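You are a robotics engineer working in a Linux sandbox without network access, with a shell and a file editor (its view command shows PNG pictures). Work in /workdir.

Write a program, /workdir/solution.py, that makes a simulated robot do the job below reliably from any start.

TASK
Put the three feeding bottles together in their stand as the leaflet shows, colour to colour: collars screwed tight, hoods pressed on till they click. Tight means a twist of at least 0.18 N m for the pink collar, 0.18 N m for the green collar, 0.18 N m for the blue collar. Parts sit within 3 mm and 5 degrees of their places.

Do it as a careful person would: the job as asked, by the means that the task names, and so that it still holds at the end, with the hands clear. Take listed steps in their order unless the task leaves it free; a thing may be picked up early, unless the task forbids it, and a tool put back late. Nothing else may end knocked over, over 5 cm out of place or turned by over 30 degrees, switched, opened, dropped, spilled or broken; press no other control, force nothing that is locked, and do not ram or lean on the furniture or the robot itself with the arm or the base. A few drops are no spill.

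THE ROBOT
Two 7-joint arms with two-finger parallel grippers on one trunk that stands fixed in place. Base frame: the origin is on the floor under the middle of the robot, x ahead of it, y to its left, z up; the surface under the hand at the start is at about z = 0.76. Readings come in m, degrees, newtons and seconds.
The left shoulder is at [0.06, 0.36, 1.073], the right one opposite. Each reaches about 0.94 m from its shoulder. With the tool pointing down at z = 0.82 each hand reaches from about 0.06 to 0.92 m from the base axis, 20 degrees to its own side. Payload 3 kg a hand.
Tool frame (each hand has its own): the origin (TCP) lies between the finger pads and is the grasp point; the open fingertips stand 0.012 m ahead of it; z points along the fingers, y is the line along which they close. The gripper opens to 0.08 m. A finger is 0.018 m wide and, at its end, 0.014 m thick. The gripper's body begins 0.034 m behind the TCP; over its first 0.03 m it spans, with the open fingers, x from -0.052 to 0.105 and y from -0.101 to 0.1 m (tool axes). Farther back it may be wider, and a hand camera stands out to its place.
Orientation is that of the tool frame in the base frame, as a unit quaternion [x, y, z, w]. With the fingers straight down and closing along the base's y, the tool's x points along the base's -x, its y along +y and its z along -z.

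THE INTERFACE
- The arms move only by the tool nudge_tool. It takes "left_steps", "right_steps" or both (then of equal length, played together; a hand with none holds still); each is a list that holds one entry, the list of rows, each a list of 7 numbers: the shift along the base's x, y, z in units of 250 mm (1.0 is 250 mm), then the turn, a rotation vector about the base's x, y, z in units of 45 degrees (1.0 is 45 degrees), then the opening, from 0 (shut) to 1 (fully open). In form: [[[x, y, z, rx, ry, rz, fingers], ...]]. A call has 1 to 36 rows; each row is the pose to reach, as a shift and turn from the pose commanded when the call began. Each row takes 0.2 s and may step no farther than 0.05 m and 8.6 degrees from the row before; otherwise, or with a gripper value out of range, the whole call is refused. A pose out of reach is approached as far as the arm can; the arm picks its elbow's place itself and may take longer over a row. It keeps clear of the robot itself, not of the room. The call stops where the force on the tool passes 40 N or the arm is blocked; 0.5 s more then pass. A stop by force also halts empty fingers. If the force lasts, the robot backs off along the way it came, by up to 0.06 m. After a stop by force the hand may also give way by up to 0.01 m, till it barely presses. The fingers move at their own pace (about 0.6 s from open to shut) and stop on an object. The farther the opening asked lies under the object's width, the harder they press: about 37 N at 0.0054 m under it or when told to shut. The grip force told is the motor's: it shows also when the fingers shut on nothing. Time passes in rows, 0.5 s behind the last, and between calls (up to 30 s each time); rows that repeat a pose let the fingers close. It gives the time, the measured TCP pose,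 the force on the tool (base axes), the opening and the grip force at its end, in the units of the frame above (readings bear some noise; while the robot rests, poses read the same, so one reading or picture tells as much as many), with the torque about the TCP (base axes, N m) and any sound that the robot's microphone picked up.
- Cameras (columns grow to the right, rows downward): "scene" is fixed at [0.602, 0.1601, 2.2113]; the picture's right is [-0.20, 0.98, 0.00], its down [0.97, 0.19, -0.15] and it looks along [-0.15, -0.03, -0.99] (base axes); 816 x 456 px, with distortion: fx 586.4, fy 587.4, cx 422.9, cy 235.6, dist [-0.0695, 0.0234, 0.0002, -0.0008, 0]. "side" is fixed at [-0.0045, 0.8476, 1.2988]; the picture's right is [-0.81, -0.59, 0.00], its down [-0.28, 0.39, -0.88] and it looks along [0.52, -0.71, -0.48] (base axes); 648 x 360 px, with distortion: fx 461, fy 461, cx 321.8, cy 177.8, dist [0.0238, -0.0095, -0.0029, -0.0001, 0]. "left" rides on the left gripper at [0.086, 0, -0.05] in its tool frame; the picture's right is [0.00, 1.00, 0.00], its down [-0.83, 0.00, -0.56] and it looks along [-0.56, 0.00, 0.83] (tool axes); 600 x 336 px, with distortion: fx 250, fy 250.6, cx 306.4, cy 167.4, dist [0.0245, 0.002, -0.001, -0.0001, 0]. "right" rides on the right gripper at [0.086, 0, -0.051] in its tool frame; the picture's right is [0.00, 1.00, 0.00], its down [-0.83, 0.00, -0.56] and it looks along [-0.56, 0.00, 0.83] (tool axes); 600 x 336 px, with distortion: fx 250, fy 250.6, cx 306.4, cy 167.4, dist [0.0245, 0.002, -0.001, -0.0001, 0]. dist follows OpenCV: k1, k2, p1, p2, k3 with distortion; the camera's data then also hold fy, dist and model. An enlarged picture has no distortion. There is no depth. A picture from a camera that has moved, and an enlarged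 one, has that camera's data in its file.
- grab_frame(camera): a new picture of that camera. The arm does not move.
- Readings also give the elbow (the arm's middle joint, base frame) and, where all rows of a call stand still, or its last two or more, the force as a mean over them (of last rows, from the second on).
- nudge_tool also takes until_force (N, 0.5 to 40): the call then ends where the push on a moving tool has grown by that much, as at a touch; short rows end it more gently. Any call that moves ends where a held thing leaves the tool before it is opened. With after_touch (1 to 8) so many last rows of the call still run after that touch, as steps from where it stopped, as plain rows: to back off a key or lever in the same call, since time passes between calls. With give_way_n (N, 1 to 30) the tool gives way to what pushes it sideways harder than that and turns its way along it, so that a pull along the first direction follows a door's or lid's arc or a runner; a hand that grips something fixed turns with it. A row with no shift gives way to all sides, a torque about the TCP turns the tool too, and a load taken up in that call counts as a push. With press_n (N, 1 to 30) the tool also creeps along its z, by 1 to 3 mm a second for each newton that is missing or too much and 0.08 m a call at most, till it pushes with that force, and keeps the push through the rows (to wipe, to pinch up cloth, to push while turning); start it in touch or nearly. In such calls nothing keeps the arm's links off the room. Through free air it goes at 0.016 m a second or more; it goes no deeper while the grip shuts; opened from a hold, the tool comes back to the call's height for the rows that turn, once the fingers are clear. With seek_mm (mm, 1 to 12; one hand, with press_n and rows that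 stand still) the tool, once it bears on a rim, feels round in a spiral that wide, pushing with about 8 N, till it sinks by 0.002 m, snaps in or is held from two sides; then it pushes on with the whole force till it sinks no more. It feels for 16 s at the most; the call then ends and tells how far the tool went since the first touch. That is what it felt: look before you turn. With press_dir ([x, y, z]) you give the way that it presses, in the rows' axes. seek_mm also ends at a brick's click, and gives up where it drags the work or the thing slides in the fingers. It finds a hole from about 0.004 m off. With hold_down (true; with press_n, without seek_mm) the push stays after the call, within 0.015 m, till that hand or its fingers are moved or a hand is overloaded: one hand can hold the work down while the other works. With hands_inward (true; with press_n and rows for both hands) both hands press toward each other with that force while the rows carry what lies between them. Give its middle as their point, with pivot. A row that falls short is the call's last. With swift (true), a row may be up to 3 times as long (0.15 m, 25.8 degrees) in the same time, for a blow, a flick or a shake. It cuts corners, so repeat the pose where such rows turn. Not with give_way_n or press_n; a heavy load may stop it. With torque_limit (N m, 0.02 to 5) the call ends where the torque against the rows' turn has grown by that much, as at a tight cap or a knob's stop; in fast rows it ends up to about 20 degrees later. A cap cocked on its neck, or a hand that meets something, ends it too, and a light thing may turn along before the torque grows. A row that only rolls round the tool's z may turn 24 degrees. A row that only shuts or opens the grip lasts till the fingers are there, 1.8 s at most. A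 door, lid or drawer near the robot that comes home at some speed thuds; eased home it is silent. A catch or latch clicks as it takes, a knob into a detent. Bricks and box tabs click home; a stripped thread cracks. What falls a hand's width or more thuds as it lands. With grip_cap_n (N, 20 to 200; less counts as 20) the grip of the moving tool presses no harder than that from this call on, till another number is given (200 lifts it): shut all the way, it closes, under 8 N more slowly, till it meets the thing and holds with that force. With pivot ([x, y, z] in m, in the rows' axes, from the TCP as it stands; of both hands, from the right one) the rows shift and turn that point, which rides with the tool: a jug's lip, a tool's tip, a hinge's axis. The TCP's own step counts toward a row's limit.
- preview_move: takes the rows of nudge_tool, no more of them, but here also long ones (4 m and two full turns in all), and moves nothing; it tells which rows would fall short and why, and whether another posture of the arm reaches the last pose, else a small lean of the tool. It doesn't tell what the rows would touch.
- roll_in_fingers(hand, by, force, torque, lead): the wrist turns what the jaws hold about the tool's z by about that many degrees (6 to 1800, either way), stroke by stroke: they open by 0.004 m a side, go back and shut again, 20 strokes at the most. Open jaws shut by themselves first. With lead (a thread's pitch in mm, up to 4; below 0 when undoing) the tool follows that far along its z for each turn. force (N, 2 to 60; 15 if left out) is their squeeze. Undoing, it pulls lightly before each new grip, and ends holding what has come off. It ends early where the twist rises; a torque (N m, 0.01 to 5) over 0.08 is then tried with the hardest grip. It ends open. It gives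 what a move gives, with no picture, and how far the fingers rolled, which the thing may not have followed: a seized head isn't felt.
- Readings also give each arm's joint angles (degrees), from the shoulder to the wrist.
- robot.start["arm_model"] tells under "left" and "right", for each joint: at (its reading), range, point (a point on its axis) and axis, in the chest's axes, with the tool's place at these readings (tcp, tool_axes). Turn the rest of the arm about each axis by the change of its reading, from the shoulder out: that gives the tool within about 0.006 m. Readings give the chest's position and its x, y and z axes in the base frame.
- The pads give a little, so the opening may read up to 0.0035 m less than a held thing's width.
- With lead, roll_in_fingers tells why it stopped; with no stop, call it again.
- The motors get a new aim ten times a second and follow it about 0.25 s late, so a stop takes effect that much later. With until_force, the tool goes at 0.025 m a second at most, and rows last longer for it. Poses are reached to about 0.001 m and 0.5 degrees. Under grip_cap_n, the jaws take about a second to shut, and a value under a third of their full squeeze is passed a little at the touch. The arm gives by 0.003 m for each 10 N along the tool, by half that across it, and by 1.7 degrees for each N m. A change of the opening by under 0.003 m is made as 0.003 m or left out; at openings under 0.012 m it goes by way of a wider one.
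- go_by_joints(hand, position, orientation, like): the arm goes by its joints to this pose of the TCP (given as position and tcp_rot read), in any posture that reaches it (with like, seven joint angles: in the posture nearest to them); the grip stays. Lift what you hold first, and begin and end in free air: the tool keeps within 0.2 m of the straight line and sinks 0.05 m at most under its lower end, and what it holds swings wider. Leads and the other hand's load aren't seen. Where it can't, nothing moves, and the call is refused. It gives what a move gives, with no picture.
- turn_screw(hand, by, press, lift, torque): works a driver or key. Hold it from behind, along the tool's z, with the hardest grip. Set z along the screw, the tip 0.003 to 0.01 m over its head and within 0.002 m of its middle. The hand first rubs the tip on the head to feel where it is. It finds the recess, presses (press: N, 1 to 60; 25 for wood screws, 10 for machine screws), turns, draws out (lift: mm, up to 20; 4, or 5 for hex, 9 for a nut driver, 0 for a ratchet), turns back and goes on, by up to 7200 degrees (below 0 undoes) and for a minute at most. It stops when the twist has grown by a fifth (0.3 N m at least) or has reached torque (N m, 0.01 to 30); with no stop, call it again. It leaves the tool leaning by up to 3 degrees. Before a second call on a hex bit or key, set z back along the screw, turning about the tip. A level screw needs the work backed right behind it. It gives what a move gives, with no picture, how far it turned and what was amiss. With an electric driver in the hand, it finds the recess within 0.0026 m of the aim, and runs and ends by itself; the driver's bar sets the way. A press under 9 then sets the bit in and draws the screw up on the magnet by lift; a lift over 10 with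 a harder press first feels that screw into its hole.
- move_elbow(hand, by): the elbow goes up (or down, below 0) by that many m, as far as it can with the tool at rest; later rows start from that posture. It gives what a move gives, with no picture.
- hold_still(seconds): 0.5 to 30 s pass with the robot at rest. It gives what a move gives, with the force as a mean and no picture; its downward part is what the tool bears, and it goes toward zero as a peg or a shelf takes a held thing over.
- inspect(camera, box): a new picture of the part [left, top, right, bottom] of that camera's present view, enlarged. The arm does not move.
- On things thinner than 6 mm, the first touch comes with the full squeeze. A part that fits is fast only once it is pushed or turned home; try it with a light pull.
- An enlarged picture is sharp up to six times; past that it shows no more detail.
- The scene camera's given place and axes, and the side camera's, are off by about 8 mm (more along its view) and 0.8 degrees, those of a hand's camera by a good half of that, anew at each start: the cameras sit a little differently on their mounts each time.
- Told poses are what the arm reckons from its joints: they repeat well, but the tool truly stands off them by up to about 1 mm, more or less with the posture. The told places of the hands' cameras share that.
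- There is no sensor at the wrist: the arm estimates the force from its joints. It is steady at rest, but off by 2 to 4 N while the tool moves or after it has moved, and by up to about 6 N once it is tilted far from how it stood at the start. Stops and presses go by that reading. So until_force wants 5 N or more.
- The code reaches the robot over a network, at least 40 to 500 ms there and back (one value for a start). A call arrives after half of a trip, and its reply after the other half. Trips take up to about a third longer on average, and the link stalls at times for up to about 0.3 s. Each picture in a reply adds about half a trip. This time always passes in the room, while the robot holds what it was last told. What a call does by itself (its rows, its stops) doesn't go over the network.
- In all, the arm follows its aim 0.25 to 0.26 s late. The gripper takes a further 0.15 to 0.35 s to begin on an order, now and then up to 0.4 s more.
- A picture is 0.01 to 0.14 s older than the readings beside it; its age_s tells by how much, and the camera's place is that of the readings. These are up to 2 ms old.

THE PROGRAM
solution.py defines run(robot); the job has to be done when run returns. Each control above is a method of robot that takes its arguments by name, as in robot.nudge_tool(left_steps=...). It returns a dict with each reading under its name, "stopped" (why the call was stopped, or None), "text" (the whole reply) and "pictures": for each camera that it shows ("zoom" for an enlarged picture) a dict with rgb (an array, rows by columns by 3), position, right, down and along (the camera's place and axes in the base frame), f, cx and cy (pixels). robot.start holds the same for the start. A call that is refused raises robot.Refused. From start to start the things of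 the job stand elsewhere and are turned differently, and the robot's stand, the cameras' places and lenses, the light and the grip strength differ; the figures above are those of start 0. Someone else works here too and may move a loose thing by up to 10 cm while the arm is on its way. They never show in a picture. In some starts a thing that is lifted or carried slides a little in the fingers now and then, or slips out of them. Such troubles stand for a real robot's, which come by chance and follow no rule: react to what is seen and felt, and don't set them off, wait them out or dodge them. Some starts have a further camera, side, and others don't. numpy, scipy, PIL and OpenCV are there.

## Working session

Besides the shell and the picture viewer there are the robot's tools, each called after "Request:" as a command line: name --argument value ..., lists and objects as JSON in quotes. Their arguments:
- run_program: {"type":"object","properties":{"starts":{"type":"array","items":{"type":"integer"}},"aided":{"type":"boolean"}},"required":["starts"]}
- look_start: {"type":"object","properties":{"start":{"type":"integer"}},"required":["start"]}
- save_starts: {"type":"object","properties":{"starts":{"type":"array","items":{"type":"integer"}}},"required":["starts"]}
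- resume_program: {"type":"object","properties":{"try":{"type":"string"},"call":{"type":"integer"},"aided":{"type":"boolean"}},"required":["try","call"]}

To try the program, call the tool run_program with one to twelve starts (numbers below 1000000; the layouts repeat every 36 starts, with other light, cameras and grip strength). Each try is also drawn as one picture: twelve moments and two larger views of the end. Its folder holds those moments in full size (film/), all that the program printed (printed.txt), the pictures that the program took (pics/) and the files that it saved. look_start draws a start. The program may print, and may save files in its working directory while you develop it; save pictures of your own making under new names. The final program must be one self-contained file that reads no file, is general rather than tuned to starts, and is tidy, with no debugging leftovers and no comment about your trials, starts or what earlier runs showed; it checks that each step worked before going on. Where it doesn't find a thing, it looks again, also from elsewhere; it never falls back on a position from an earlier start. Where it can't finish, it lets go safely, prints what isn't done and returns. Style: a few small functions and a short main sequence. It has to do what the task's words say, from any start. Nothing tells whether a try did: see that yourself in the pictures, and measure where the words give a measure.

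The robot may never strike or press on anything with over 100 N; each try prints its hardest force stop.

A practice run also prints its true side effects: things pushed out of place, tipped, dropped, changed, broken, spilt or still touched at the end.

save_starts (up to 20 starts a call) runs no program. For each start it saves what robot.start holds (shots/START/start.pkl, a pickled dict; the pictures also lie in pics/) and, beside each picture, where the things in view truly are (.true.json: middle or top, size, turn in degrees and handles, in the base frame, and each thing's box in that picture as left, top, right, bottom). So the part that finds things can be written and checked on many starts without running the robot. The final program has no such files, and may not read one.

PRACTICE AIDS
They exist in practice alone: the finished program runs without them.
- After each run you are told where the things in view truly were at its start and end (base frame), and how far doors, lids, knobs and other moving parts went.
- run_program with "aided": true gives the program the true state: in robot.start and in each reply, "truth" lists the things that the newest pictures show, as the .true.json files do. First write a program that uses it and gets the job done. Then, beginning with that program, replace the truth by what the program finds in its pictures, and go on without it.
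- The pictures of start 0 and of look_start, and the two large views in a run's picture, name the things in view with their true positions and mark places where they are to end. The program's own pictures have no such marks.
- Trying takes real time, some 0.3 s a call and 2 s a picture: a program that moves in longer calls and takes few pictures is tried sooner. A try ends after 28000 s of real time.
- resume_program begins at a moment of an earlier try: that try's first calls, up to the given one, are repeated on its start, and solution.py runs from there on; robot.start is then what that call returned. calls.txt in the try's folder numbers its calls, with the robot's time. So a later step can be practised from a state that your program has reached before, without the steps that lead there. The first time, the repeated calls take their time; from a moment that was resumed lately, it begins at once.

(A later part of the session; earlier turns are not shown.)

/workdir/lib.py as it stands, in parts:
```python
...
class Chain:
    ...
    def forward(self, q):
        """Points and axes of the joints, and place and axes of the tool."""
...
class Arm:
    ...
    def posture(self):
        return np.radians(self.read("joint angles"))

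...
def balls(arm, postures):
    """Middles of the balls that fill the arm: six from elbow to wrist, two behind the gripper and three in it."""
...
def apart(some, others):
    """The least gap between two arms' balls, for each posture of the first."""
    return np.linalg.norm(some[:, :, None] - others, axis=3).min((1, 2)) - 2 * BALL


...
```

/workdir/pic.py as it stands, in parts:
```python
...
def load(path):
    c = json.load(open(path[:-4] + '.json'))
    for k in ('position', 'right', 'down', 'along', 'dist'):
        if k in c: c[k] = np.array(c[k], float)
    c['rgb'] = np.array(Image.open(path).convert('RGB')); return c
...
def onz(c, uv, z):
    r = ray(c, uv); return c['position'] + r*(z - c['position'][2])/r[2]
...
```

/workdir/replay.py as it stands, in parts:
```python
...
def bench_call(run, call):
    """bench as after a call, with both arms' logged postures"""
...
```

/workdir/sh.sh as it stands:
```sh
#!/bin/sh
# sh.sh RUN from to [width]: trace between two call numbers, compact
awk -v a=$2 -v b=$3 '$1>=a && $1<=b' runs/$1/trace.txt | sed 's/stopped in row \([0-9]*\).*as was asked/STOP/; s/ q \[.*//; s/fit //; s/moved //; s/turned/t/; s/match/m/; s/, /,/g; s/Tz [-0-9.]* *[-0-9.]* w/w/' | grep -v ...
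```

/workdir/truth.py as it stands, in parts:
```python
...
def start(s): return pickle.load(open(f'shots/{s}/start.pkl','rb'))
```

View /workdir/v/a.png

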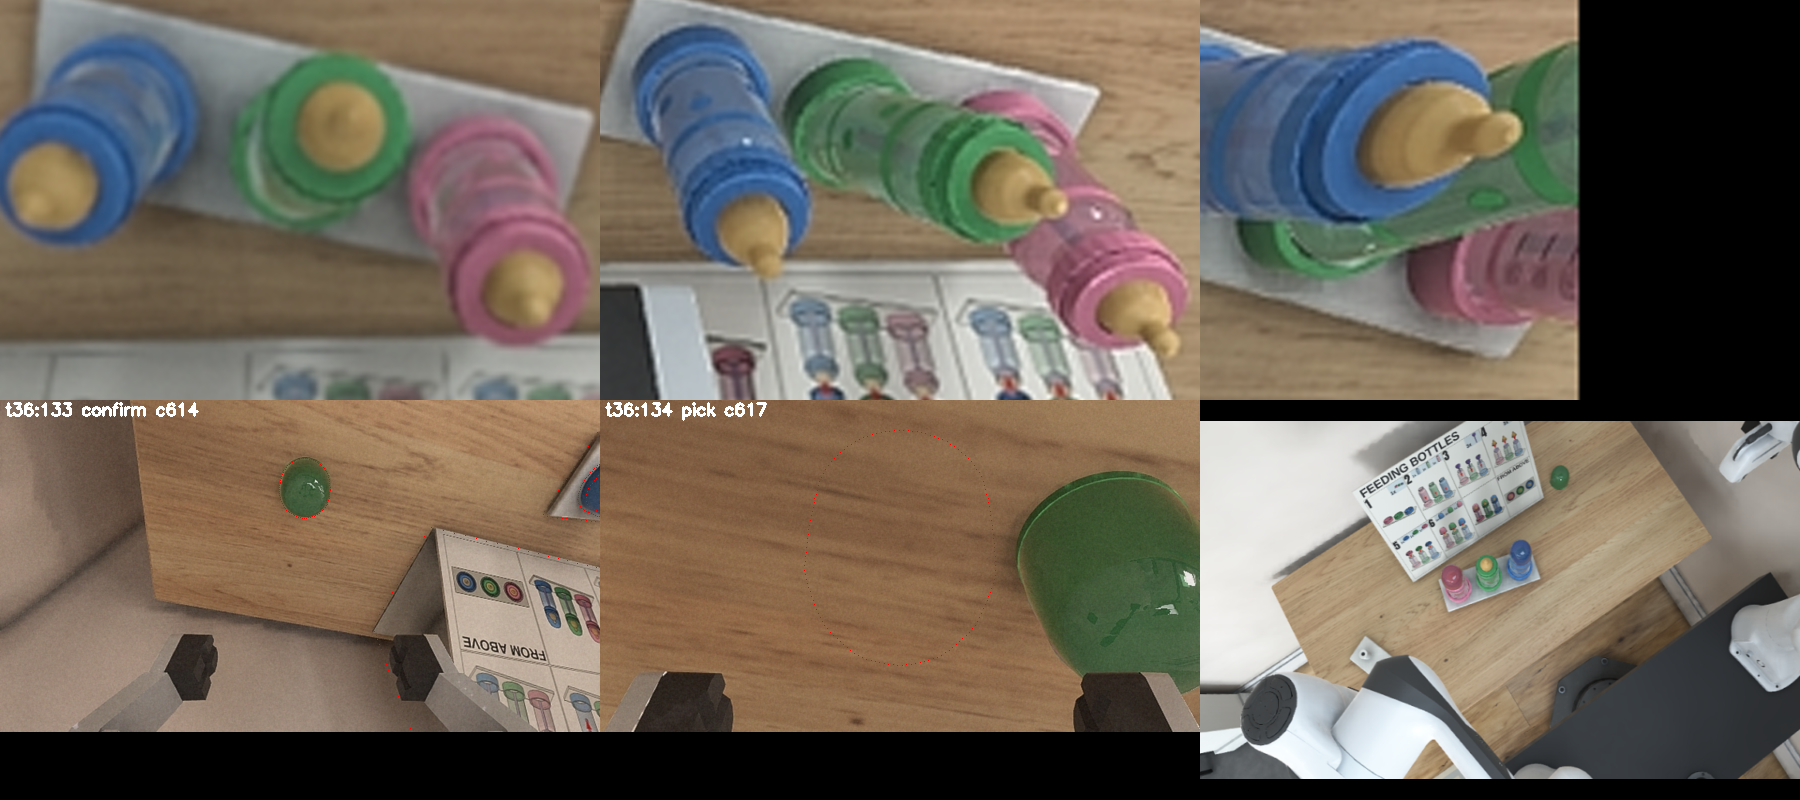

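```bash
cd /workdir && awk '$1>=360 && $1<=378' runs/029_start37/trace.txt | cut -c13-220 | sed "s/{'press.*}//"; echo; python3 - <<'E'
import re,glob,numpy as np
# force after release_collar and z of grips
for d in sorted(glob.glob('runs/029_start*')):
    out=[]
    for l in open(d+'/trace.txt'):
        m=re.match(r' *(\d+) .* release_collar +\[(.*?)\] F \[(.*?)\]',l)
        if m:
            F=np.array(eval(m[3]))
            out.append((int(m[1]),np.linalg.norm(F)))
    print(d[-2:],len(out),[(c,round(f,1)) for c,f in out if f>4.5], [l[:5]+l[-150:-60] for l in open(d+'/trace.txt') if '40 N' in l or 'passed' in l][:4])
E
```

```text
  r take_collar  [0.5634, 0.1812, 0.901] F [0.1, -1.1, 0.4] Tz -0.04  w 0.0639  q [34, 46, 18, 77, -15, 60, -120]
  r jaws  [0.563, 0.1817, 0.9008] F [0.0, -1.0, 0.7] Tz -0.06  w 0.0457  q [34, 46, 18, 77, -15, 59, -120]
  r press  [0.5647, 0.1833, 0.899] F [0.0, 0.1, 19.0] Tz 0.03 -0.09 w 0.0457  q [54, 46, -9, 77, 8, 58, 34]
  r jaws  [0.5638, 0.182, 0.8994] F [0.3, 1.6, 4.5] Tz -0.04  w 0.0457  q [53, 45, -9, 77, 8, 58, 34]
  r jaws  [0.5639, 0.1818, 0.8995] F [-0.2, -0.1, 0.2] Tz 0.05  w 0.0638  q [53, 45, -9, 77, 8, 58, 34]
  r release_collar  [0.5628, 0.1813, 0.8982] F [-0.7, 0.0, -0.4] Tz -0.06  w 0.0638  q [33, 47, 20, 77, -17, 60, -119]
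  r take_collar  [0.5627, 0.182, 0.8993] F [-0.6, -0.4, 0.2] Tz -0.07  w 0.0638  q [33, 47, 20, 76, -17, 60, -119]
  r jaws  [0.5629, 0.1819, 0.8995] F [-0.2, -0.3, 0.3] Tz -0.06  w 0.0469  q [33, 47, 20, 76, -17, 60, -119]
  r press  [0.5643, 0.1842, 0.8967] F [-1.1, -1.9, 19.9] Tz -0.03 -0.25 w 0.0469  q [52, 46, -7, 76, 6, 58, 35]
  r jaws  [0.5635, 0.1822, 0.8971] F [0.1, 1.5, 3.4] Tz -0.22  w 0.0469  q [52, 45, -7, 77, 6, 58, 35]
  r jaws  [0.5629, 0.1817, 0.8966] F [0.0, 0.9, 3.5] Tz -0.02  w 0.0639  q [52, 45, -7, 77, 6, 58, 35]
  r release_collar  [0.5652, 0.1821, 0.9011] F [3.6, 0.9, 6.6] Tz -0.24  w 0.0639  q [31, 47, 22, 77, -18, 59, -119]
  r take_collar  [0.5641, 0.1816, 0.9015] F [4.4, 1.6, 10.2] Tz -0.06  w 0.0641  q [32, 47, 21, 77, -18, 60, -118]
  r jaws  [0.5653, 0.1815, 0.9068] F [6.4, -0.2, 18.1] Tz -0.13  w 0.0  q [32, 47, 21, 76, -18, 61, -118]
  r jaws  [0.5653, 0.181, 0.9066] F [4.7, 0.6, 11.1] Tz -0.15  w 0.0  q [32, 47, 21, 75, -18, 61, -119]
  r jaws  [0.5659, 0.1806, 0.9071] F [0.3, 0.1, -0.2] Tz -0.14  w 0.0643  q [32, 47, 21, 75, -18, 61, -119]
  r take_collar  [0.559, 0.1818, 0.892] F [0.5, 0.0, 0.7] Tz 0.0  w 0.0643  q [32, 47, 22, 77, -18, 59, -118]
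  r jaws  [0.559, 0.1818, 0.892] F [0.5, 0.1, 0.6] Tz -0.02  w 0.0469  q [32, 47, 22, 77, -18, 59, -118]
  r press  [0.5613, 0.1826, 0.8913] F [0.1, 0.6, 1.9] Tz -0.15 -0.02 w 0.0 stopped in row 3 (right hand): the held thing left the tool; the commanded pose is now the q [34,
!! the part slipped out of the fingers
== recover

36 23 [(330, np.float64(4.9))] []
37 25 [(371, np.float64(7.6))] [' 648 7] Tz -0.16 -0.23 w 0.0466 stopped in row 5 (left hand): the force on the tool passed its ']
38 24 [] [' 954 7] Tz -0.22 0.26 w 0.0469 stopped in row 3 (left hand): the force on the tool passed its l']
39 7 [(427, np.float64(4.6)), (433, np.float64(4.6)), (445, np.float64(4.6))] []
40 0 [] []
41 0 [] []
42 25 [] []
43 7 [] [' 458 8, 4.5] Tz 0.01  w 0.0458 stopped in row 6 (right hand): the force on the tool passed its ', ' 458 row 6 (right hand): the force on the tool passed its limit at 50 N (the readings are from ', ' 589 .3, 3.3] Tz -0.07  w 0.0456 stopped in row 7 (right hand): the force on the tool passed it', ' 589 row 7 (right hand): the force on the tool passed its limit at 58 N (the readings are from ']
44 21 [] []
45 0 [] []
46 23 [] [' 290 0.6] Tz 0.07 0.15 w 0.0457 stopped in row 6 (right hand): the force on the tool passed its', ' 307 0.4] Tz -0.08 0.17 w 0.0457 stopped in row 12 (right hand): the force on the tool passed i', ' 317 5] Tz -0.04 0.36 w 0.0457 stopped in row 10 (right hand): the force on the tool passed its', ' 328 0.5] Tz 0.04 0.34 w 0.0471 stopped in row 12 (right hand): the force on the tool passed it']
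47 0 [] []
```

```bash
cd /workdir && awk '$1>=283 && $1<=329' runs/029_start46/trace.txt | grep -v "l look\|fit" | grep "press\|take_coll\|release" | cut -c1-6,15-260 | sed "s/{'press.*}//; s/stopped in row \([0-9]*\).*limit at \([0-9]*\) N.* q/STOP \1 \2 q/; s/stopped in row \([0-9]*\).* q/STOP \1 q/; s/, /,/g"; echo 43; ./sh.sh 029_start43 328 337 130; ./sh.sh 029_start43 392 406 130; ./sh.sh 029_start43 448 459 150
```

```text
 284  r press  [0.4292,0.0395,0.8978] F [-2.1,-1.0,17.2] Tz -0.08 0.27 w 0.0469  q [57,14,-10,129,4,37,35]
 287  r release_collar  [0.4273,0.038,0.8994] F [0.5,0.0,-1.2] Tz -0.02  w 0.0639  q [36,14,11,129,-4,38,-124]
 288  r take_collar  [0.4273,0.0381,0.9006] F [1.0,-0.6,-1.2] Tz -0.03  w 0.0639  q [36,14,11,129,-4,38,-124]
 290  r press  [0.4291,0.039,0.8974] F [0.2,0.1,-0.6] Tz 0.07 0.15 w 0.0457 STOP 6 40 q [44,14,4,129,-1,37,-62]
 292  r release_collar  [0.4296,0.0392,0.8993] F [0.0,0.0,-2.3] Tz -0.1  w 0.0638  q [34,14,13,128,-5,38,-124]
 293  r take_collar  [0.4271,0.0388,0.9] F [-0.2,0.3,-2.6] Tz 0.03  w 0.0638  q [34,14,13,129,-5,38,-124]
 295  r press  [0.4288,0.0398,0.896] F [-1.0,-1.8,20.0] Tz 0.0 0.18 w 0.0457  q [54,14,-6,129,2,37,36]
 298  r release_collar  [0.4277,0.0384,0.8986] F [-0.1,-0.4,-2.9] Tz -0.05  w 0.0638  q [33,14,14,129,-5,38,-124]
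 299  r take_collar  [0.4265,0.0387,0.8984] F [-0.5,-0.5,-3.1] Tz -0.06  w 0.0638  q [33,14,14,129,-6,37,-123]
 301  r press  [0.4281,0.0395,0.896] F [-2.0,-2.8,18.8] Tz 0.08 0.25 w 0.0471  q [53,14,-5,129,2,37,36]
 304  r release_collar  [0.4267,0.0381,0.8977] F [0.2,-0.3,-2.2] Tz -0.01  w 0.0641  q [33,14,15,129,-6,37,-123]
 305  r take_collar  [0.4279,0.0381,0.8987] F [-0.6,-1.2,-1.7] Tz -0.01  w 0.0641  q [33,14,15,129,-6,38,-123]
 307  r press  [0.4279,0.0398,0.8967] F [-1.3,-0.6,0.4] Tz -0.08 0.17 w 0.0457 STOP 12 40 q [52,14,-4,129,1,37,32]
 309  r release_collar  [0.4279,0.0398,0.898] F [-0.4,-0.2,-1.4] Tz -0.01  w 0.0638  q [52,14,-4,129,1,37,32]
 315  r take_collar  [0.5126,0.0493,0.906] F [-0.7,0.0,-2.2] Tz 0.01  w 0.0638  q [40,22,2,114,-1,44,-127]
 317  r press  [0.5134,0.0497,0.9021] F [-1.2,-1.3,-1.5] Tz -0.04 0.36 w 0.0457 STOP 10 40 q [55,24,-14,114,8,43,-16]
 319  r release_collar  [0.514,0.0501,0.9032] F [-0.2,-0.1,-1.1] Tz -0.04  w 0.0638  q [37,23,6,113,-3,44,-126]
 320  r take_collar  [0.5129,0.0493,0.9045] F [-0.1,-0.1,-1.4] Tz -0.03  w 0.0638  q [37,23,6,114,-3,44,-126]
 322  r press  [0.5131,0.0504,0.9001] F [-3.6,-3.0,19.1] Tz 0.12 0.35 w 0.0457  q [59,24,-18,114,10,43,31]
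 325  r release_collar  [0.5126,0.0492,0.9011] F [-0.4,-0.1,-2.1] Tz -0.11  w 0.0638  q [32,23,10,114,-6,44,-124]
 326  r take_collar  [0.5125,0.0491,0.9027] F [0.1,-0.8,-2.5] Tz -0.08  w 0.0638  q [32,23,10,114,-6,44,-124]
 328  r press  [0.5137,0.05,0.8988] F [-1.2,0.2,-0.5] Tz 0.04 0.34 w 0.0471 STOP 12 40 q [54,24,-12,114,7,42,22]
43
328 verify teat [-0.0,1.0,0.0] t 0.0 m 0.97 [0.5247,0.2858,0.9041]
328 == add collar blue
328 == pick right blue collar cost 0.1 open 0.064
331 r jaws [0.3326,-0.015,0.984] F [0.1,0.3,0.7] w 0.0638 
332 r pick [0.3322,-0.0142,0.8396] F [0.1,-2.1,0.1] w 0.0638 
333 pick blue collar [0.7,0.2,0.0] t 0.0 m 0.99 [0.333,-0.0142,0.7697]
334 r pick [0.3332,-0.0142,0.8246] F [-0.7,-0.7,1.8] w 0.0638 
335 r pick [0.3333,-0.0141,0.7845] F [-1.7,0.6,2.7] w 0.0638 
336 r jaws [0.3332,-0.014,0.7846] F [1.0,-0.7,0.2] w 0.0 
336 !! the fingers missed the blue collar
336 == recover
337 r jaws [0.3332,-0.014,0.7846] F [1.0,-0.5,0.5] w 0.0179 
392 r pick [0.4984,-0.117,0.8248] F [0.5,-0.5,2.0] w 0.0645 
393 r pick [0.4994,-0.1169,0.7848] F [0.0,0.3,2.7] w 0.0645 
394 r jaws [0.4993,-0.1169,0.7849] F [-0.2,0.1,1.7] w 0.0461 
395 slip pink collar [1.7,0.2,-4.5] t 14.0 m 0.59 [0.0017,0.0002,0.0051]
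396 r rise [0.4987,-0.1174,0.9854] F [0.3,-0.2,2.5] w 0.0461 
396 == line_up right pink
398 slip pink collar [-3.1,-1.0,4.9] t 13.1 m 0.95 [-0.0031,-0.001,0.0146]
399 r line_up [0.5225,0.2872,0.968] F [0.2,0.7,0.8] w 0.0461 right hand out of reach,approached as far as the arm can: row 2 (row 
400 note_top teat [-0.7,-0.6,0.0] t 0.0 m 1.00 [0.5247,0.2859,0.9041]
400 slip pink collar [0.2,-0.9,0.3] t 0.1 m 0.94 [0.0002,-0.0009,0.01]
401 r line_up [0.521,0.2873,0.9606] F [1.3,-0.9,0.8] w 0.0461 right hand out of reach,approached as far as the arm can: row 1 (row
401 == lower right
402 r touch [0.5215,0.2892,0.9056] F [-0.6,0.8,3.2] w 0.0461 STOP; the
403 r press {'press_n': 12} [0.5211,0.2885,0.9053] F [1.1,-0.8,8.4] w 0.0461 right hand out of reach,approached as far as the arm 
404 r press {'press_n': 12} [0.5224,0.2886,0.9053] F [-1.8,-1.9,13.6] w 0.0461 
405 r press {'press_n': 10,'seek_mm': 5} [0.5236,0.2839,0.9054] F [0.7,3.5,7.8] w 0.0458 
405 == recover
406 r withdraw [0.5223,0.2812,0.9333] F [0.3,-1.3,0.8] w 0.0458 
453 note_perched flange [0.0,0.0,0.0] t 0.0 m 0.00 [0.5229,0.2834,0.8905]
454 slip pink collar [-0.8,-0.5,-0.1] t 0.0 m 0.82 [-0.0008,-0.0005,0.0096]
454 == add tube pink
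454 == lay_down right
455 slip pink collar [-0.9,-0.6,0.0] t 0.3 m 0.84 [-0.0009,-0.0006,0.0097]
458 r lay_down [0.391,0.1082,0.8956] F [0.6,0.8,4.5] w 0.0458 stopped in row 6 (right hand): the force on the tool passed its limit at 50 N (the readi
458 !! stopped in row 6 (right hand): the force on the tool passed its limit at 50 N (the readings are from after the stop); the commanded pose is now
458 == recover
459 r withdraw [0.3909,0.1075,0.9251] F [1.0,0.5,-0.7] w 0.0458 
```

```bash
cd /workdir && for s in 36 37 42 44 46 39; do awk '/== add hood/{h=1} /== (tighten|run_down|recover)/{h=0} h && (/ touch /||/ press /)' runs/029_start$s/trace.txt | sed "s/{'press_n': \([0-9]*\).*}/\1/; s/stopped in row.*pose is now[a-z ]*//; s/ q \[.*//; s/Tz.*w 0/w 0/; s/, /,/g" | cut -c1-6,15-140; echo; done; grep -h "heard" runs/029*/trace.txt | sed 's/.*heard: //; s/ q .*//' | sort | uniq -c
```

```text
 554  r touch  [0.5752,0.0469,0.9117] F [0.5,-0.2,1.2] w 0.0529 stopped in row 12 (right hand): the force on the tool changed by as 
 555  r press 24 [0.577,0.0489,0.9093] F [-3.3,-1.2,22.9] w 0.0529 
 556  r press 30 [0.5778,0.0495,0.9083] F [-3.6,-0.8,30.3] w 0.0529 
 576  r touch  [0.5699,0.0406,0.9078] F [-0.6,1.7,2.9] w 0.0529 stopped in row 12 (right hand): the force on the tool changed by as 
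 577  r press 24 [0.5706,0.0416,0.9061] F [-3.6,-1.0,24.0] w 0.0529  heard: snap
 650 1r touch  [0.5591,0.1263,0.912] F [-0.7,0.1,2.0] w 0.0522 stopped in row 12 (right hand): the force on the tool changed by as m
 651 1r press 24 [0.5597,0.1279,0.91] F [-2.4,-2.6,24.4] w 0.0522  heard: snap
 672 1r touch  [0.546,0.2111,0.9136] F [0.8,-0.3,1.2] w 0.0529 stopped in row 12 (right hand): the force on the tool changed by as m
 673 1r press 24 [0.5465,0.213,0.9116] F [-1.1,-5.0,23.5] w 0.0529  heard: snap

 718 1r touch  [0.548,0.1018,0.9137] F [1.1,1.8,3.2] w 0.0529 stopped in row 11 (right hand): the force on the tool changed by as mu
 719 1r press 10 [0.5522,0.1038,0.9111] F [-3.5,1.1,10.2] w 0.0529 
 720 1r press 24 [0.5537,0.1047,0.9104] F [-3.3,0.1,23.0] w 0.0529  heard: snap
 741 1r touch  [0.5847,0.2642,0.9244] F [-0.7,1.3,0.5] w 0.052 stopped in row 11 (right hand): the force on the tool changed by as m
 742 1r press 10 [0.585,0.2597,0.9152] F [0.6,2.3,9.0] w 0.052 
 743 1r press 24 [0.5863,0.2617,0.9123] F [-0.5,1.8,24.0] w 0.0524  heard: snap

 764 1r touch  [0.5438,0.1114,0.911] F [-1.3,0.2,1.5] w 0.0518 stopped in row 12 (right hand): the force on the tool changed by as m
 765 1r press 24 [0.5443,0.1123,0.9093] F [-6.1,-3.3,24.1] w 0.0518  heard: snap
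 786 1r touch  [0.5774,0.1902,0.9119] F [-1.1,-0.6,2.1] w 0.053 stopped in row 12 (right hand): the force on the tool changed by as 
 787 1r press 24 [0.5784,0.1916,0.9099] F [-3.4,-4.5,24.3] w 0.053  heard: snap
 809 1l touch  [0.6066,0.2698,0.9112] F [1.5,1.8,1.6] w 0.0528 stopped in row 12 (left hand): the force on the tool changed by as mu
 810 1l press 24 [0.6074,0.2693,0.9095] F [-4.1,0.8,25.0] w 0.0528  heard: snap

 615 1r touch  [0.6487,0.0204,0.9166] F [1.2,0.2,0.2] w 0.0522 stopped in row 11 (right hand): the force on the tool changed by as m
 616 1r press 10 [0.6536,0.0225,0.9116] F [-1.3,-0.6,7.7] w 0.0518 
 617 1r press 24 [0.6539,0.023,0.9094] F [-4.3,-4.2,23.9] w 0.0518  heard: snap
 653 1r touch  [0.6541,0.1032,0.9104] F [0.0,-1.7,6.5] w 0.0525 
 654 1r press 24 [0.6554,0.104,0.9094] F [-1.6,-3.9,23.9] w 0.0525  heard: snap
 690 1r touch  [0.6595,0.1877,0.9122] F [-0.5,-1.3,1.6] w 0.0525 stopped in row 12 (right hand): the force on the tool changed by as
 691 1r press 24 [0.6612,0.1889,0.9099] F [-2.2,-3.8,23.7] w 0.0525  heard: snap

 542  r touch  [0.4315,0.04,0.9118] F [1.0,-0.9,-2.6] w 0.0529 stopped in row 12 (right hand): the force on the tool changed by as m
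 543  r press 24 [0.4325,0.0413,0.9085] F [-3.5,-3.9,25.4] w 0.053  heard: snap
 564 1r touch  [0.5148,0.0498,0.9126] F [1.3,-1.2,-1.9] w 0.0517 stopped in row 12 (right hand): the force on the tool changed by as
 565 1r press 24 [0.5158,0.0504,0.9094] F [-5.1,-4.6,25.2] w 0.0519  heard: snap
 586 1r touch  [0.6,0.0607,0.9109] F [-1.0,-1.2,2.4] w 0.0525 
 587 1r press 24 [0.6003,0.0613,0.9073] F [-5.3,-3.7,23.9] w 0.0527  heard: snap

 513 1r touch  [0.4633,0.1535,0.9124] F [0.0,0.4,5.0] w 0.052 
 514 1r press 24 [0.4643,0.1551,0.911] F [-2.7,-1.5,23.3] w 0.052  heard: snap

     17 snap
      7 thud
```

```bash
cd /workdir && grep "heard: snap" runs/029*/trace.txt | grep -v "'press_n': 24" | cut -c1-110; grep "heard: thud" runs/029*/trace.txt | cut -c6-90; for s in 36 37 42 44 46 39; do grep "fit calibrate" runs/029_start$s/trace.txt | tail -1 | sed 's/.*match//'; grep "fit note_top nipple" runs/029_start$s/trace.txt | sed 's/.*moved//' | head -4; done; echo; ./sh.sh 029_start47 192 199; ./sh.sh 029_start41 604 616
```

```text
029_start40/trace.txt: 445  761.6   r park  [0.4876, -0.1663, 1.1993] F [-0.1, 0.0, -
029_start40/trace.txt: 446  763.0   r jaws  [0.4897, -0.162, 1.198] F [1.2, 1.0, -0.2
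029_start41/trace.txt:  17   24.9   r go  [0.4924, 0.1289, 0.9803] F [-1.2, 2.0, 1.2]
029_start41/trace.txt: 185  322.4   r go  [0.5129, 0.0576, 1.0657] F [-1.3, 2.1, 1.7]
029_start42/trace.txt: 276  520.7   r go  [0.4732, -0.0927, 0.9931] F [1.5, 1.2, -0.5
029_start44/trace.txt:  35   69.2   l rise  [0.4925, 0.2654, 1.073] F [-0.4, -0.5, -0
029_start45/trace.txt: 140  237.0   l park  [0.3928, 0.4827, 1.1651] F [-0.4, 0.5, 0.
 0.99 [0.5716, 0.043, 0.781]
 [1.7, 2.9, 0.0] turned 0.0 match 1.00 [0.574, 0.0461, 0.9096]
 [0.1, -0.5, 0.0] turned 0.0 match 1.00 [0.5741, 0.0456, 0.9096]
 [-2.4, -2.8, 0.0] turned 0.0 match 0.75 [0.5717, 0.0428, 0.9096]
 [0.2, -2.9, 0.0] turned 0.0 match 0.92 [0.5599, 0.1256, 0.9096]
 0.99 [0.5439, 0.099, 0.781]
 [1.5, 0.4, 0.0] turned 0.0 match 0.97 [0.5458, 0.1005, 0.9096]
 [0.1, -1.7, 0.0] turned 0.0 match 0.79 [0.5846, 0.2657, 0.9096]
 0.99 [0.5428, 0.1094, 0.781]
 [0.8, 0.6, 0.0] turned 0.0 match 1.00 [0.5438, 0.1111, 0.9096]
 [0.7, -1.1, 0.0] turned 0.0 match 0.97 [0.5755, 0.1893, 0.9096]
 [-0.6, -0.5, 0.0] turned 0.0 match 1.00 [0.606, 0.2698, 0.9096]
 0.99 [0.6487, 0.0181, 0.781]
 [-0.0, 0.1, 0.0] turned 0.0 match 1.00 [0.6489, 0.0188, 0.9096]
 [-2.0, -0.6, 0.0] turned 0.0 match 0.86 [0.6537, 0.1036, 0.9096]
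 [-1.4, -1.4, 0.0] turned 0.0 match 0.80 [0.6608, 0.1885, 0.9096]
 0.98 [0.4287, 0.0371, 0.781]
 [2.1, 1.1, 0.0] turned 0.0 match 0.90 [0.4306, 0.0389, 0.9096]
 [0.3, 1.0, 0.0] turned 0.0 match 1.00 [0.5141, 0.0502, 0.9096]
 [0.3, -0.7, 0.0] turned 0.0 match 1.00 [0.5993, 0.0599, 0.9096]
 1.00 [0.451, 0.0717, 0.781]
 [-1.5, -2.7, 0.0] turned 0.0 match 0.77 [0.4635, 0.154, 0.9096]

193 r jaws [0.2601,0.1625,0.9814] F [1.3,-0.8,1.5] w 0.0538 
194 r pick [0.2601,0.1626,0.9566] F [1.9,-2.4,0.8] w 0.0538 right hand out of reach,approached as far as the arm can: row 1 (row 1: the arm 
195 pick tube [-0.5,1.0,2.7] t 0.3 m 0.98 [0.3033,0.1368,0.7729]
196 r pick [0.26,0.1626,0.9569] F [1.8,-2.5,0.4] w 0.0538 right hand out of reach,approached as far as the arm can: row 1 (row 1: the arm wo
197 r pick [0.26,0.1626,0.9568] F [1.9,-2.5,0.4] w 0.0538 right hand out of reach,approached as far as the arm can: row 1 (row 1: the arm wo
198 r jaws [0.26,0.1626,0.9568] F [1.9,-2.5,0.4] w 0.0 
198 !! the fingers missed the tube
198 == recover
199 r jaws [0.26,0.1626,0.9568] F [1.8,-2.5,0.4] w 0.0182 
606 note_perched teat [0.0,0.0,0.0] t 0.0 m 0.00 [0.4448,0.2356,0.9091]
607 slip squeezed teat [0.0,-0.6,2.9] t 0.0 m 0.68 [0.0,-0.0006,0.025]
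607 == add teat pink
607 == line_up right pink
609 slip squeezed teat [0.0,-0.1,-2.1] t 0.0 m 0.73 [0.0,-0.0001,0.02]
610 r line_up [0.4452,0.236,0.9334] F [-1.6,2.3,3.4] w 0.0199 
611 note_top flange [8.1,-0.7,0.0] t 0.0 m 1.00 [0.4529,0.235,0.8855]
611 slip squeezed teat [0.0,-0.5,-0.0] t 0.0 m 0.67 [0.0,-0.0005,0.0221]
612 r line_up [0.4523,0.2351,0.9338] F [-2.0,0.9,2.6] w 0.0199 
613 note_top flange [-0.4,0.1,0.0] t 0.0 m 1.00 [0.4526,0.2351,0.8855]
613 slip squeezed teat [0.0,-0.5,-0.1] t 0.0 m 0.67 [0.0,-0.0005,0.022]
614 r line_up [0.4536,0.2344,0.9171] F [-1.4,2.7,1.8] w 0.0199 
614 == lower right
615 r touch [0.4527,0.2357,0.9087] F [-1.9,2.1,3.5] w 0.0199 STOP; the 
615 == recover
616 r withdraw [0.4534,0.2357,0.9388] F [-0.6,1.1,2.5] w 0.0199 
```

```bash
cd /workdir && echo 44; ./sh.sh 029_start44 33 68 125 | grep -v "survey\| r go\| l go"; echo 45; ./sh.sh 029_start45 140 175 125| grep -v "survey"; echo 42;  ./sh.sh 029_start42 108 122 125; ./sh.sh 029_start42 270 277 125; echo 38; ./sh.sh 029_start38 324 330 125
```

```text
44
33 l jaws [0.4932,0.2646,0.8722] F [0.0,-0.4,-0.9] w 0.0392 
34 slip blue bottle [0.6,0.3,1.0] t 0.9 m 0.67 [0.0006,0.0003,0.058]
35 l rise [0.4925,0.2654,1.073] F [-0.4,-0.5,-0.7] w 0.0326 stopped in row 8 (left hand): the held thing left the tool; the c
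35 !! the blue bottle slipped out of the fingers
35 == recover
36 l jaws [0.4926,0.2653,1.0729] F [-0.4,-0.4,-0.6] w 0.0503 
47 == add bottle blue
47 == pick left blue bottle cost 0.1 open 0.062
50 l jaws [0.4931,0.2674,1.0724] F [-0.5,0.3,-0.2] w 0.0625 
51 l pick [0.4932,0.267,0.9266] F [-1.1,-0.6,-0.8] w 0.0625 
52 pick blue bottle [0.2,-0.6,0.0] t 0.0 m 0.62 [0.4936,0.2661,0.817]
53 l pick [0.4944,0.2653,0.9123] F [-0.5,0.0,-0.6] w 0.0625 
54 l pick [0.4934,0.266,0.8718] F [-0.4,-0.6,-1.5] w 0.0625 
55 l jaws [0.4933,0.2659,0.8719] F [-0.4,-0.6,-1.5] w 0.04 
56 slip blue bottle [0.3,-0.6,1.3] t 0.8 m 0.72 [0.0003,-0.0006,0.0583]
57 l rise [0.4933,0.2661,1.0717] F [0.6,-0.7,-0.6] w 0.04 
57 == line_up left blue
59 slip blue bottle [-0.2,0.2,0.0] t 0.5 m 0.65 [-0.0002,0.0002,0.057]
60 l line_up [0.6488,0.0186,0.9285] F [0.1,-0.2,-0.8] w 0.04 
61 note_top blue ring [-0.5,0.9,0.0] t 0.0 m 0.97 [0.6485,0.0193,0.781]
61 slip blue bottle [-0.1,0.3,0.0] t 0.8 m 0.70 [-0.0001,0.0003,0.057]
62 l line_up [0.6482,0.0199,0.9122] F [-0.3,0.2,-0.8] w 0.04 
62 == lower left
63 l touch [0.6487,0.0193,0.8816] F [-0.6,0.8,2.6] w 0.04 
64 l jaws [0.6487,0.0193,0.8817] F [0.0,0.2,-0.8] w 0.0618 
65 l rise [0.6484,0.0195,0.959] F [0.0,0.4,-1.2] w 0.0618 
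65 == verify left blue
67 verify blue bottle [-0.1,0.3,-0.0] t 0.0 m 0.58 [0.6484,0.0196,0.827]
67 == add bottle green
67 == pick left green bottle cost 0.0 open 0.062
45
140 !! the pink bottle slipped out of the fingers
140 == recover
141 l jaws [0.3943,0.4821,1.165] F [0.1,0.9,-0.2] w 0.0432 
152 == add bottle pink
152 == pick left pink bottle cost 1.5 open 0.062
155 l jaws [0.5042,0.6281,0.9869] F [0.9,0.9,0.1] w 0.0622 
156 l pick [0.5044,0.6283,0.8421] F [0.8,0.7,-2.2] w 0.0622 
157 pick pink bottle [0.9,-2.9,-2.7] t 7.9 m 0.62 [0.4809,0.6777,0.7853]
158 l pick [0.5022,0.6249,0.8324] F [1.1,0.4,-1.4] w 0.0622 
159 l pick [0.5028,0.6243,0.7919] F [1.7,1.2,-0.4] w 0.0622 
160 l jaws [0.5028,0.6244,0.7921] F [1.9,1.4,-1.5] w 0.0526 
161 slip pink bottle [-11.1,0.2,-1.6] t 19.1 m 0.48 [-0.0111,0.0002,0.0554]
162 l rise [0.5029,0.6245,0.9924] F [2.0,0.7,-4.5] w 0.0526 
162 == line_up left pink
165 slip pink bottle [0.8,-0.3,-0.7] t 0.6 m 0.45 [0.0008,-0.0003,0.0563]
166 l line_up [0.5214,0.0829,0.933] F [-0.7,-0.4,1.7] w 0.0526 
167 note_top pink ring [1.0,2.2,0.0] t 0.0 m 0.03 [0.5196,0.0833,0.781]
167 slip pink bottle [-1.4,-0.7,1.0] t 1.0 m 0.47 [-0.0014,-0.0007,0.058]
168 l line_up [0.5201,0.0831,0.9144] F [0.5,-0.8,3.3] w 0.0526 
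168 == lower left
169 l touch [0.5203,0.0828,0.8882] F [-0.4,-0.6,3.1] w 0.0526 STOP; the c
170 l jaws [0.5204,0.0829,0.8882] F [-0.5,-0.7,3.2] w 0.0625 
171 l rise [0.5197,0.0826,0.968] F [-0.8,0.4,1.4] w 0.0625 
171 == verify left pink
173 verify pink bottle [7.3,4.5,0.0] t 0.0 m 0.26 [0.526,0.0855,0.827]
173 !! the pink bottle does not sit right on the pink bottle
173 == recover
174 l withdraw [0.5186,0.0813,0.9944] F [0.1,-0.2,-2.2] w 0.0625 
175 l rise [0.5184,0.0809,1.0945] F [0.0,1.3,-1.2] w 0.0625 
42
109 verify flange [-3.7,-1.8,0.0] t 0.0 m 1.00 [0.5422,0.109,0.8855]
109 == add tube green
109 == pick left tube cost 0.5 open 0.026
112 l jaws [0.6353,0.568,0.9801] F [1.7,-0.1,-0.5] w 0.0258 
113 l pick [0.636,0.5678,0.8352] F [1.3,-1.0,0.0] w 0.0258 
114 pick tube [1.1,-1.2,-0.2] t 0.7 m 0.99 [0.6344,0.5613,0.7762]
115 l pick [0.6368,0.566,0.8193] F [1.4,-1.0,0.7] w 0.0258 
116 l pick [0.6369,0.567,0.7804] F [1.2,0.5,-0.1] w 0.0258 
117 l jaws [0.6369,0.5671,0.7806] F [1.2,0.5,0.0] w 0.0067 
118 slip tube [1.5,0.2,2.3] t 1.9 m 0.81 [0.0015,0.0002,0.0533]
119 l rise [0.636,0.567,0.9806] F [1.2,0.1,-2.4] w 0.0067 
119 == lay_down left
120 slip tube [1.0,0.5,-2.6] t 4.5 m 0.88 [0.001,0.0005,0.0484]
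121 !! the tube slipped out of the fingers
121 == recover
122 l jaws [0.6252,0.5253,0.9849] F [2.0,0.6,-0.6] w 0.0179 
270 pick teat [0.7,2.3,0.0] t 0.0 m 0.87 [0.4323,-0.1391,0.7821]
271 r pick [0.4328,-0.1385,0.824] F [1.0,-0.2,-0.8] w 0.0461 
272 r pick [0.4331,-0.1386,0.7843] F [0.8,-1.1,2.9] w 0.0461 
273 r jaws [0.4332,-0.1386,0.7844] F [0.6,-0.7,2.6] w 0.0205 
274 slip squeezed teat [0.0,0.3,2.1] t 0.0 m 0.84 [0.0,0.0003,0.0242]
275 r rise [0.4337,-0.1381,0.9831] F [-1.6,-0.5,-0.7] w 0.0198 
275 == line_up right pink
276 !! the teat slipped out of the fingers
276 == recover
277 r jaws [0.4733,-0.0939,0.9938] F [1.1,0.3,1.0] w 0.028 
38
324 pick tube [1.8,-0.9,-2.5] t 2.8 m 0.98 [0.662,0.1666,0.7733]
325 l pick [0.6639,0.1588,0.8193] F [-1.5,0.5,0.7] w 0.0544 
326 l pick [0.6639,0.159,0.7797] F [-0.5,1.2,2.3] w 0.0544 
327 l jaws [0.665,0.1591,0.7841] F [-0.6,2.1,8.3] w 0.0112 
328 slip tube [-3.6,-2.2,-4.6] t 0.7 m 0.11 [-0.0036,-0.0022,0.0464]
329 l rise [0.6644,0.1598,0.8317] F [0.0,0.9,-2.3] w 0.0 stopped in row 2 (left hand): the held thing left the tool; the comm
329 !! the tube slipped out of the fingers
329 == recover
330 l jaws [0.6645,0.1595,0.8315] F [0.4,1.1,-1.9] w 0.018 
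```

```bash
cd /workdir && python3 - <<'E'
import re,glob,numpy as np
R=[]
for d in sorted(glob.glob('runs/029_start*')):
    L=[l for l in open(d+'/trace.txt') if re.match(r' *\d+ +\S+ +[lr] ',l)]
    def P(l):
        m=re.search(r'\[(0\.\d+, -?[\d.]+, [\d.]+)\] F \[(.*?)\]',l); return np.array(eval(m[1])),np.array(eval(m[2]))
    for a,b,c,e in zip(L,L[1:],L[2:],L[3:]):
        if ' press ' in a and 'stopped' not in a and ' jaws' in b and ' jaws' in c:
            (p0,f0),(p1,f1),(p2,f2)=P(a),P(b),P(c)
            R.append((int(re.search(r"press_n': (\d+)",a)[1]),f0[2],f1[2],f2[2],(p1-p0)[2]*1e3,(p2-p1)[2]*1e3,np.linalg.norm((p2-p1)[:2])*1e3,np.linalg.norm((f1-f2)[:2])))
R=np.array(R)
for n in np.unique(R[:,0]):
    X=R[R[:,0]==n]; print(n,len(X),'Fpress,Frelief,Fopen,dz relief,dz open,dxy open,dFxy'); print(np.percentile(X[:,1:],[5,50,95],axis=0).round(1))
E
```

```text
12.0 4 Fpress,Frelief,Fopen,dz relief,dz open,dxy open,dFxy
[[11.   0.4 -3.6  0.  -1.1  0.   0.3]
 [12.   2.   0.7  0.1 -0.5  0.2  1.1]
 [12.2  3.9  0.9  0.3  0.1  0.9  3.3]]
20.0 124 Fpress,Frelief,Fopen,dz relief,dz open,dxy open,dFxy
[[17.4 -3.1 -3.1  0.  -2.   0.   0.1]
 [19.5  1.8 -0.2  0.5 -0.2  0.3  1.2]
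 [21.2  4.4  2.6  2.6  0.6  1.2  3.1]]
24.0 17 Fpress,Frelief,Fopen,dz relief,dz open,dxy open,dFxy
[[23.2 -1.6 -2.5 -0.2 -1.4  0.   0.2]
 [23.9  2.6  0.5  0.1 -0.7  0.4  1. ]
 [25.2  6.5  1.5  0.6  0.4  1.1  2.7]]
25.0 26 Fpress,Frelief,Fopen,dz relief,dz open,dxy open,dFxy
[[23.  -3.2 -2.8  0.4 -1.   0.   0.8]
 [24.8 -0.3 -0.6  0.9  0.1  0.2  2. ]
 [26.4  2.3  1.5  2.2  1.6  1.3  3.7]]
```

```bash
cd /workdir && grep -h "out of reach" runs/029*/trace.txt | sed 's/.*as far as the arm can//' | sed 's/[0-9]\+ (row [0-9]*//' | cut -c1-130 | sort | uniq -c | sort -rn | head -12; python3 - <<'E'
import pic,numpy as np,truth
c=pic.load('start0/pics/000_scene.png')
for z in (.74,.70): print(pic.onz(c,(424,29),z).round(3), [pic.onz(c,p,z).round(3) for p in ((218,105),(585,172),(595,122))])
print(pic.onz(c,(424-11,10),.8)-pic.onz(c,(424+11,10),.8))
for s in (0,5,11,20): print(truth.start(s)['chest position'], np.round(truth.start(s)['arm_model']['left']['point'],3).tolist()[:2])
E
python3 -c "
from PIL import Image
a=Image.open('start0/pics/000_side.png').convert('RGB'); b=Image.open('runs/029_start47/film/06_196s.png').convert('RGB'); s=Image.new('RGB',(1290,400)); s.paste(a,(0,0)); s.paste(b,(650,0)); s.save('v/a.png')"
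```

```text
      3 : row : joint 5, 6 at its end (1 is at the shoulder); short by 0.014 m and 0.0 degrees q [16, -20, -32, 152, 163, -33, 3]
      2 : row : the arm would meet the other arm; short by 0.005 m and 0.0 degrees) q [75, 16, 3, 116, -34, 64, -52]
      2 : row : joint 5, 6 at its end (1 is at the shoulder); short by 0.014 m and 0.0 degrees q [16, -21, -31, 152, 162, -33, 4]
      2 : row : joint 5, 6 at its end (1 is at the shoulder); short by 0.014 m and 0.0 degrees q [13, -22, -29, 152, 164, -33, 3]
      2 : row : joint 5, 6 at its end (1 is at the shoulder); short by 0.014 m and 0.0 degrees q [13, -21, -30, 152, 164, -33, 2]
      2 : row : joint 5, 6 at its end (1 is at the shoulder); short by 0.014 m and 0.0 degree q [-4, -11, 40, 155, 165, -33, -72]
      2 : row : joint 5, 6 at its end (1 is at the shoulder); short by 0.014 m and 0.0 degree q [-1, -12, 36, 156, 165, -33, -73]
      1 : row : the arm would meet the other arm; short by 0.032 m and 0.0 degrees) q [75, 16, 3, 116, -35, 63, -51]
      1 : row : the arm would meet the other arm; short by 0.027 m and 0.0 degrees) q [75, 16, 3, 116, -34, 64, -52]
      1 : row : the arm would meet the other arm; short by 0.026 m and 0.0 degrees) q [75, 16, 3, 116, -35, 63, -51]
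      1 : row : the arm would meet the other arm; short by 0.025 m and 0.0 degrees) q [75, 15, 3, 116, -34, 64, -51]
      1 : row : the arm would meet the other arm; short by 0.02 m and 0.0 degrees) q [75, 15, 3, 115, -34, 65, -52]
[-0.177  0.008  0.74 ] [array([ 0.141, -0.488,  0.74 ]), array([0.132, 0.496, 0.74 ]), array([-0.008,  0.502,  0.74 ])]
[-0.198  0.003  0.7  ] [array([ 0.129, -0.505,  0.7  ]), array([0.119, 0.505, 0.7  ]), array([-0.025,  0.511,  0.7  ])]
[ 0.01134374 -0.05646138  0.        ]
[0.0002, 0.0001, 1.0729] [[0.06, 0.36, 0.0], [0.06, 0.36, 0.0]]
[-0.0001, 0.0, 1.073] [[0.06, 0.36, 0.0], [0.06, 0.36, 0.0]]
[0.0, -0.0, 1.073] [[0.06, 0.36, 0.0], [0.06, 0.36, 0.0]]
[0.0002, 0.0001, 1.0731] [[0.06, 0.36, 0.0], [0.06, 0.36, 0.0]]
```

View /workdir/v/a.png

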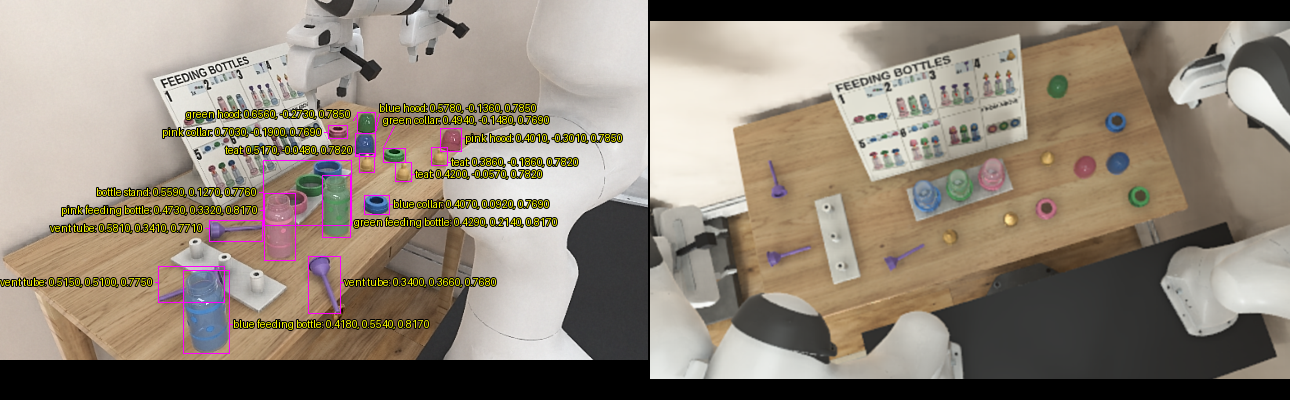

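```bash
cd /workdir && grep "^ 399 \|^ 401 " runs/029_start43/trace.txt | sed 's/.*as far as the arm can//' | head -3; python3 - <<'E'
from replay import *
b=bench_call('029_start47',196); L,R=b.arms
for q in ([75,16,3,116,-34,64,-52],[61,7,4,124,0,49,-84],[63,23,2,126,-1,31,-84]):
    B=balls(R,np.radians([q]))[0]; J,A,_,_=L.chain.forward(L.posture()[None]); s=J[0,1]
    pts={'sh':s,'in':s-.07*A[0,1],'out':s+.07*A[0,1],'col':s-[0,0,.15],'up':(s+J[0,3])/2}
    print(q,{k:(round(np.linalg.norm(B-p,axis=1).min(),3),int(np.linalg.norm(B-p,axis=1).argmin())) for k,p in pts.items()}, apart(B[None],balls(L,L.posture()[None])))
print(B.round(2), A[0,1])
for q in ([162,69,-119,144,28,38,34],[153,72,-80,152,62,17,33]):
    B=balls(L,np.radians([q]))[0]; print(np.linalg.norm(B[:,:2]-[-.18,0],axis=1).round(3), np.linalg.norm(B-s,axis=1).round(2))
E
awk '$1>=412 && $1<=520 && /hold_bottle  /' runs/029_start46/trace.txt | sed 's/F.* q/q/'; grep -h "hold_bottle  " runs/029_start{36,37,42,44}/trace.txt | sed 's/.*\([lr]\) hold.* q/\1/' | awk 'NR%2==0'
```

```text
: row 2 (row 2: the arm is stretched; short by 0.004 m and 7.0 degrees) q [56, 67, -1, 26, -6, 88, -79]
: row 1 (row 1: the arm is stretched; short by 0.007 m and 3.0 degrees) q [58, 68, -2, 27, -8, 87, -78]
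 401  823.8 == lower right
[75, 16, 3, 116, -34, 64, -52] {'sh': (np.float64(0.181), 6), 'in': (np.float64(0.124), 7), 'out': (np.float64(0.242), 6), 'col': (np.float64(0.254), 10), 'up': (np.float64(0.183), 6)} [0.14298797]
[61, 7, 4, 124, 0, 49, -84] {'sh': (np.float64(0.316), 10), 'in': (np.float64(0.262), 10), 'out': (np.float64(0.376), 10), 'col': (np.float64(0.331), 10), 'up': (np.float64(0.317), 4)} [0.15371767]
[63, 23, 2, 126, -1, 31, -84] {'sh': (np.float64(0.305), 4), 'in': (np.float64(0.235), 4), 'out': (np.float64(0.374), 4), 'col': (np.float64(0.313), 10), 'up': (np.float64(0.362), 4)} [0.223188]
[[ 0.08 -0.15  1.33]
 [ 0.21 -0.21  1.33]
 [ 0.2  -0.06  1.19]
 [ 0.16  0.01  1.14]
 [ 0.2   0.09  1.05]
 [ 0.26  0.06  1.05]
 [ 0.3   0.14  1.09]
 [ 0.29  0.14  1.03]
 [ 0.33  0.12  0.89]
 [ 0.27  0.1   0.89]
 [ 0.32  0.19  0.89]] [-0.37466952  0.92715843  0.        ]
[0.244 0.166 0.218 0.227 0.342 0.359 0.368 0.417 0.509 0.53  0.538] [0.33 0.33 0.29 0.35 0.41 0.38 0.47 0.46 0.45 0.43 0.51]
[0.151 0.152 0.208 0.231 0.348 0.364 0.374 0.423 0.514 0.535 0.543] [0.33 0.33 0.27 0.34 0.39 0.34 0.38 0.39 0.45 0.42 0.5 ]
 454  809.8   l hold_bottle  [0.4036, 0.014, 0.8614] q [134, 60, -69, 137, 4, 35, 103]
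 455  811.9   l hold_bottle  [0.4226, 0.0298, 0.8446] q [130, 61, -67, 137, 4, 31, 103]
 480  866.9   l hold_bottle  [0.5092, 0.0873, 0.8612] q [38, 18, -17, 137, 101, 50, -148]
 481  869.0   l hold_bottle  [0.5132, 0.0626, 0.8441] q [39, 22, -15, 134, 104, 50, -148]
 505  915.1   r hold_bottle  [0.6038, 0.0245, 0.8622] q [22, 36, 4, 106, 77, 51, -132]
 506  917.4   r hold_bottle  [0.5995, 0.0487, 0.8445] q [24, 39, 5, 104, 79, 48, -132]
l [101, 66, -52, 116, 109, -9, -25]
r [103, 68, -51, 110, 60, -8, 17]
r [90, 57, -43, 94, -32, 25, 103]
r [110, 74, -59, 105, 136, 4, -59]
r [77, 62, -28, 68, -34, 48, 101]
r [84, 71, -42, 66, -22, 44, 98]
r [101, 57, -56, 114, -26, 9, 100]
r [87, 61, -42, 84, -22, 40, 103]
r [69, 80, -28, 37, -31, 64, 100]
r [92, 68, -53, 112, 46, -7, 31]
r [86, 63, -54, 100, -33, 6, 101]
r [77, 69, -42, 70, -23, 40, 98]
```

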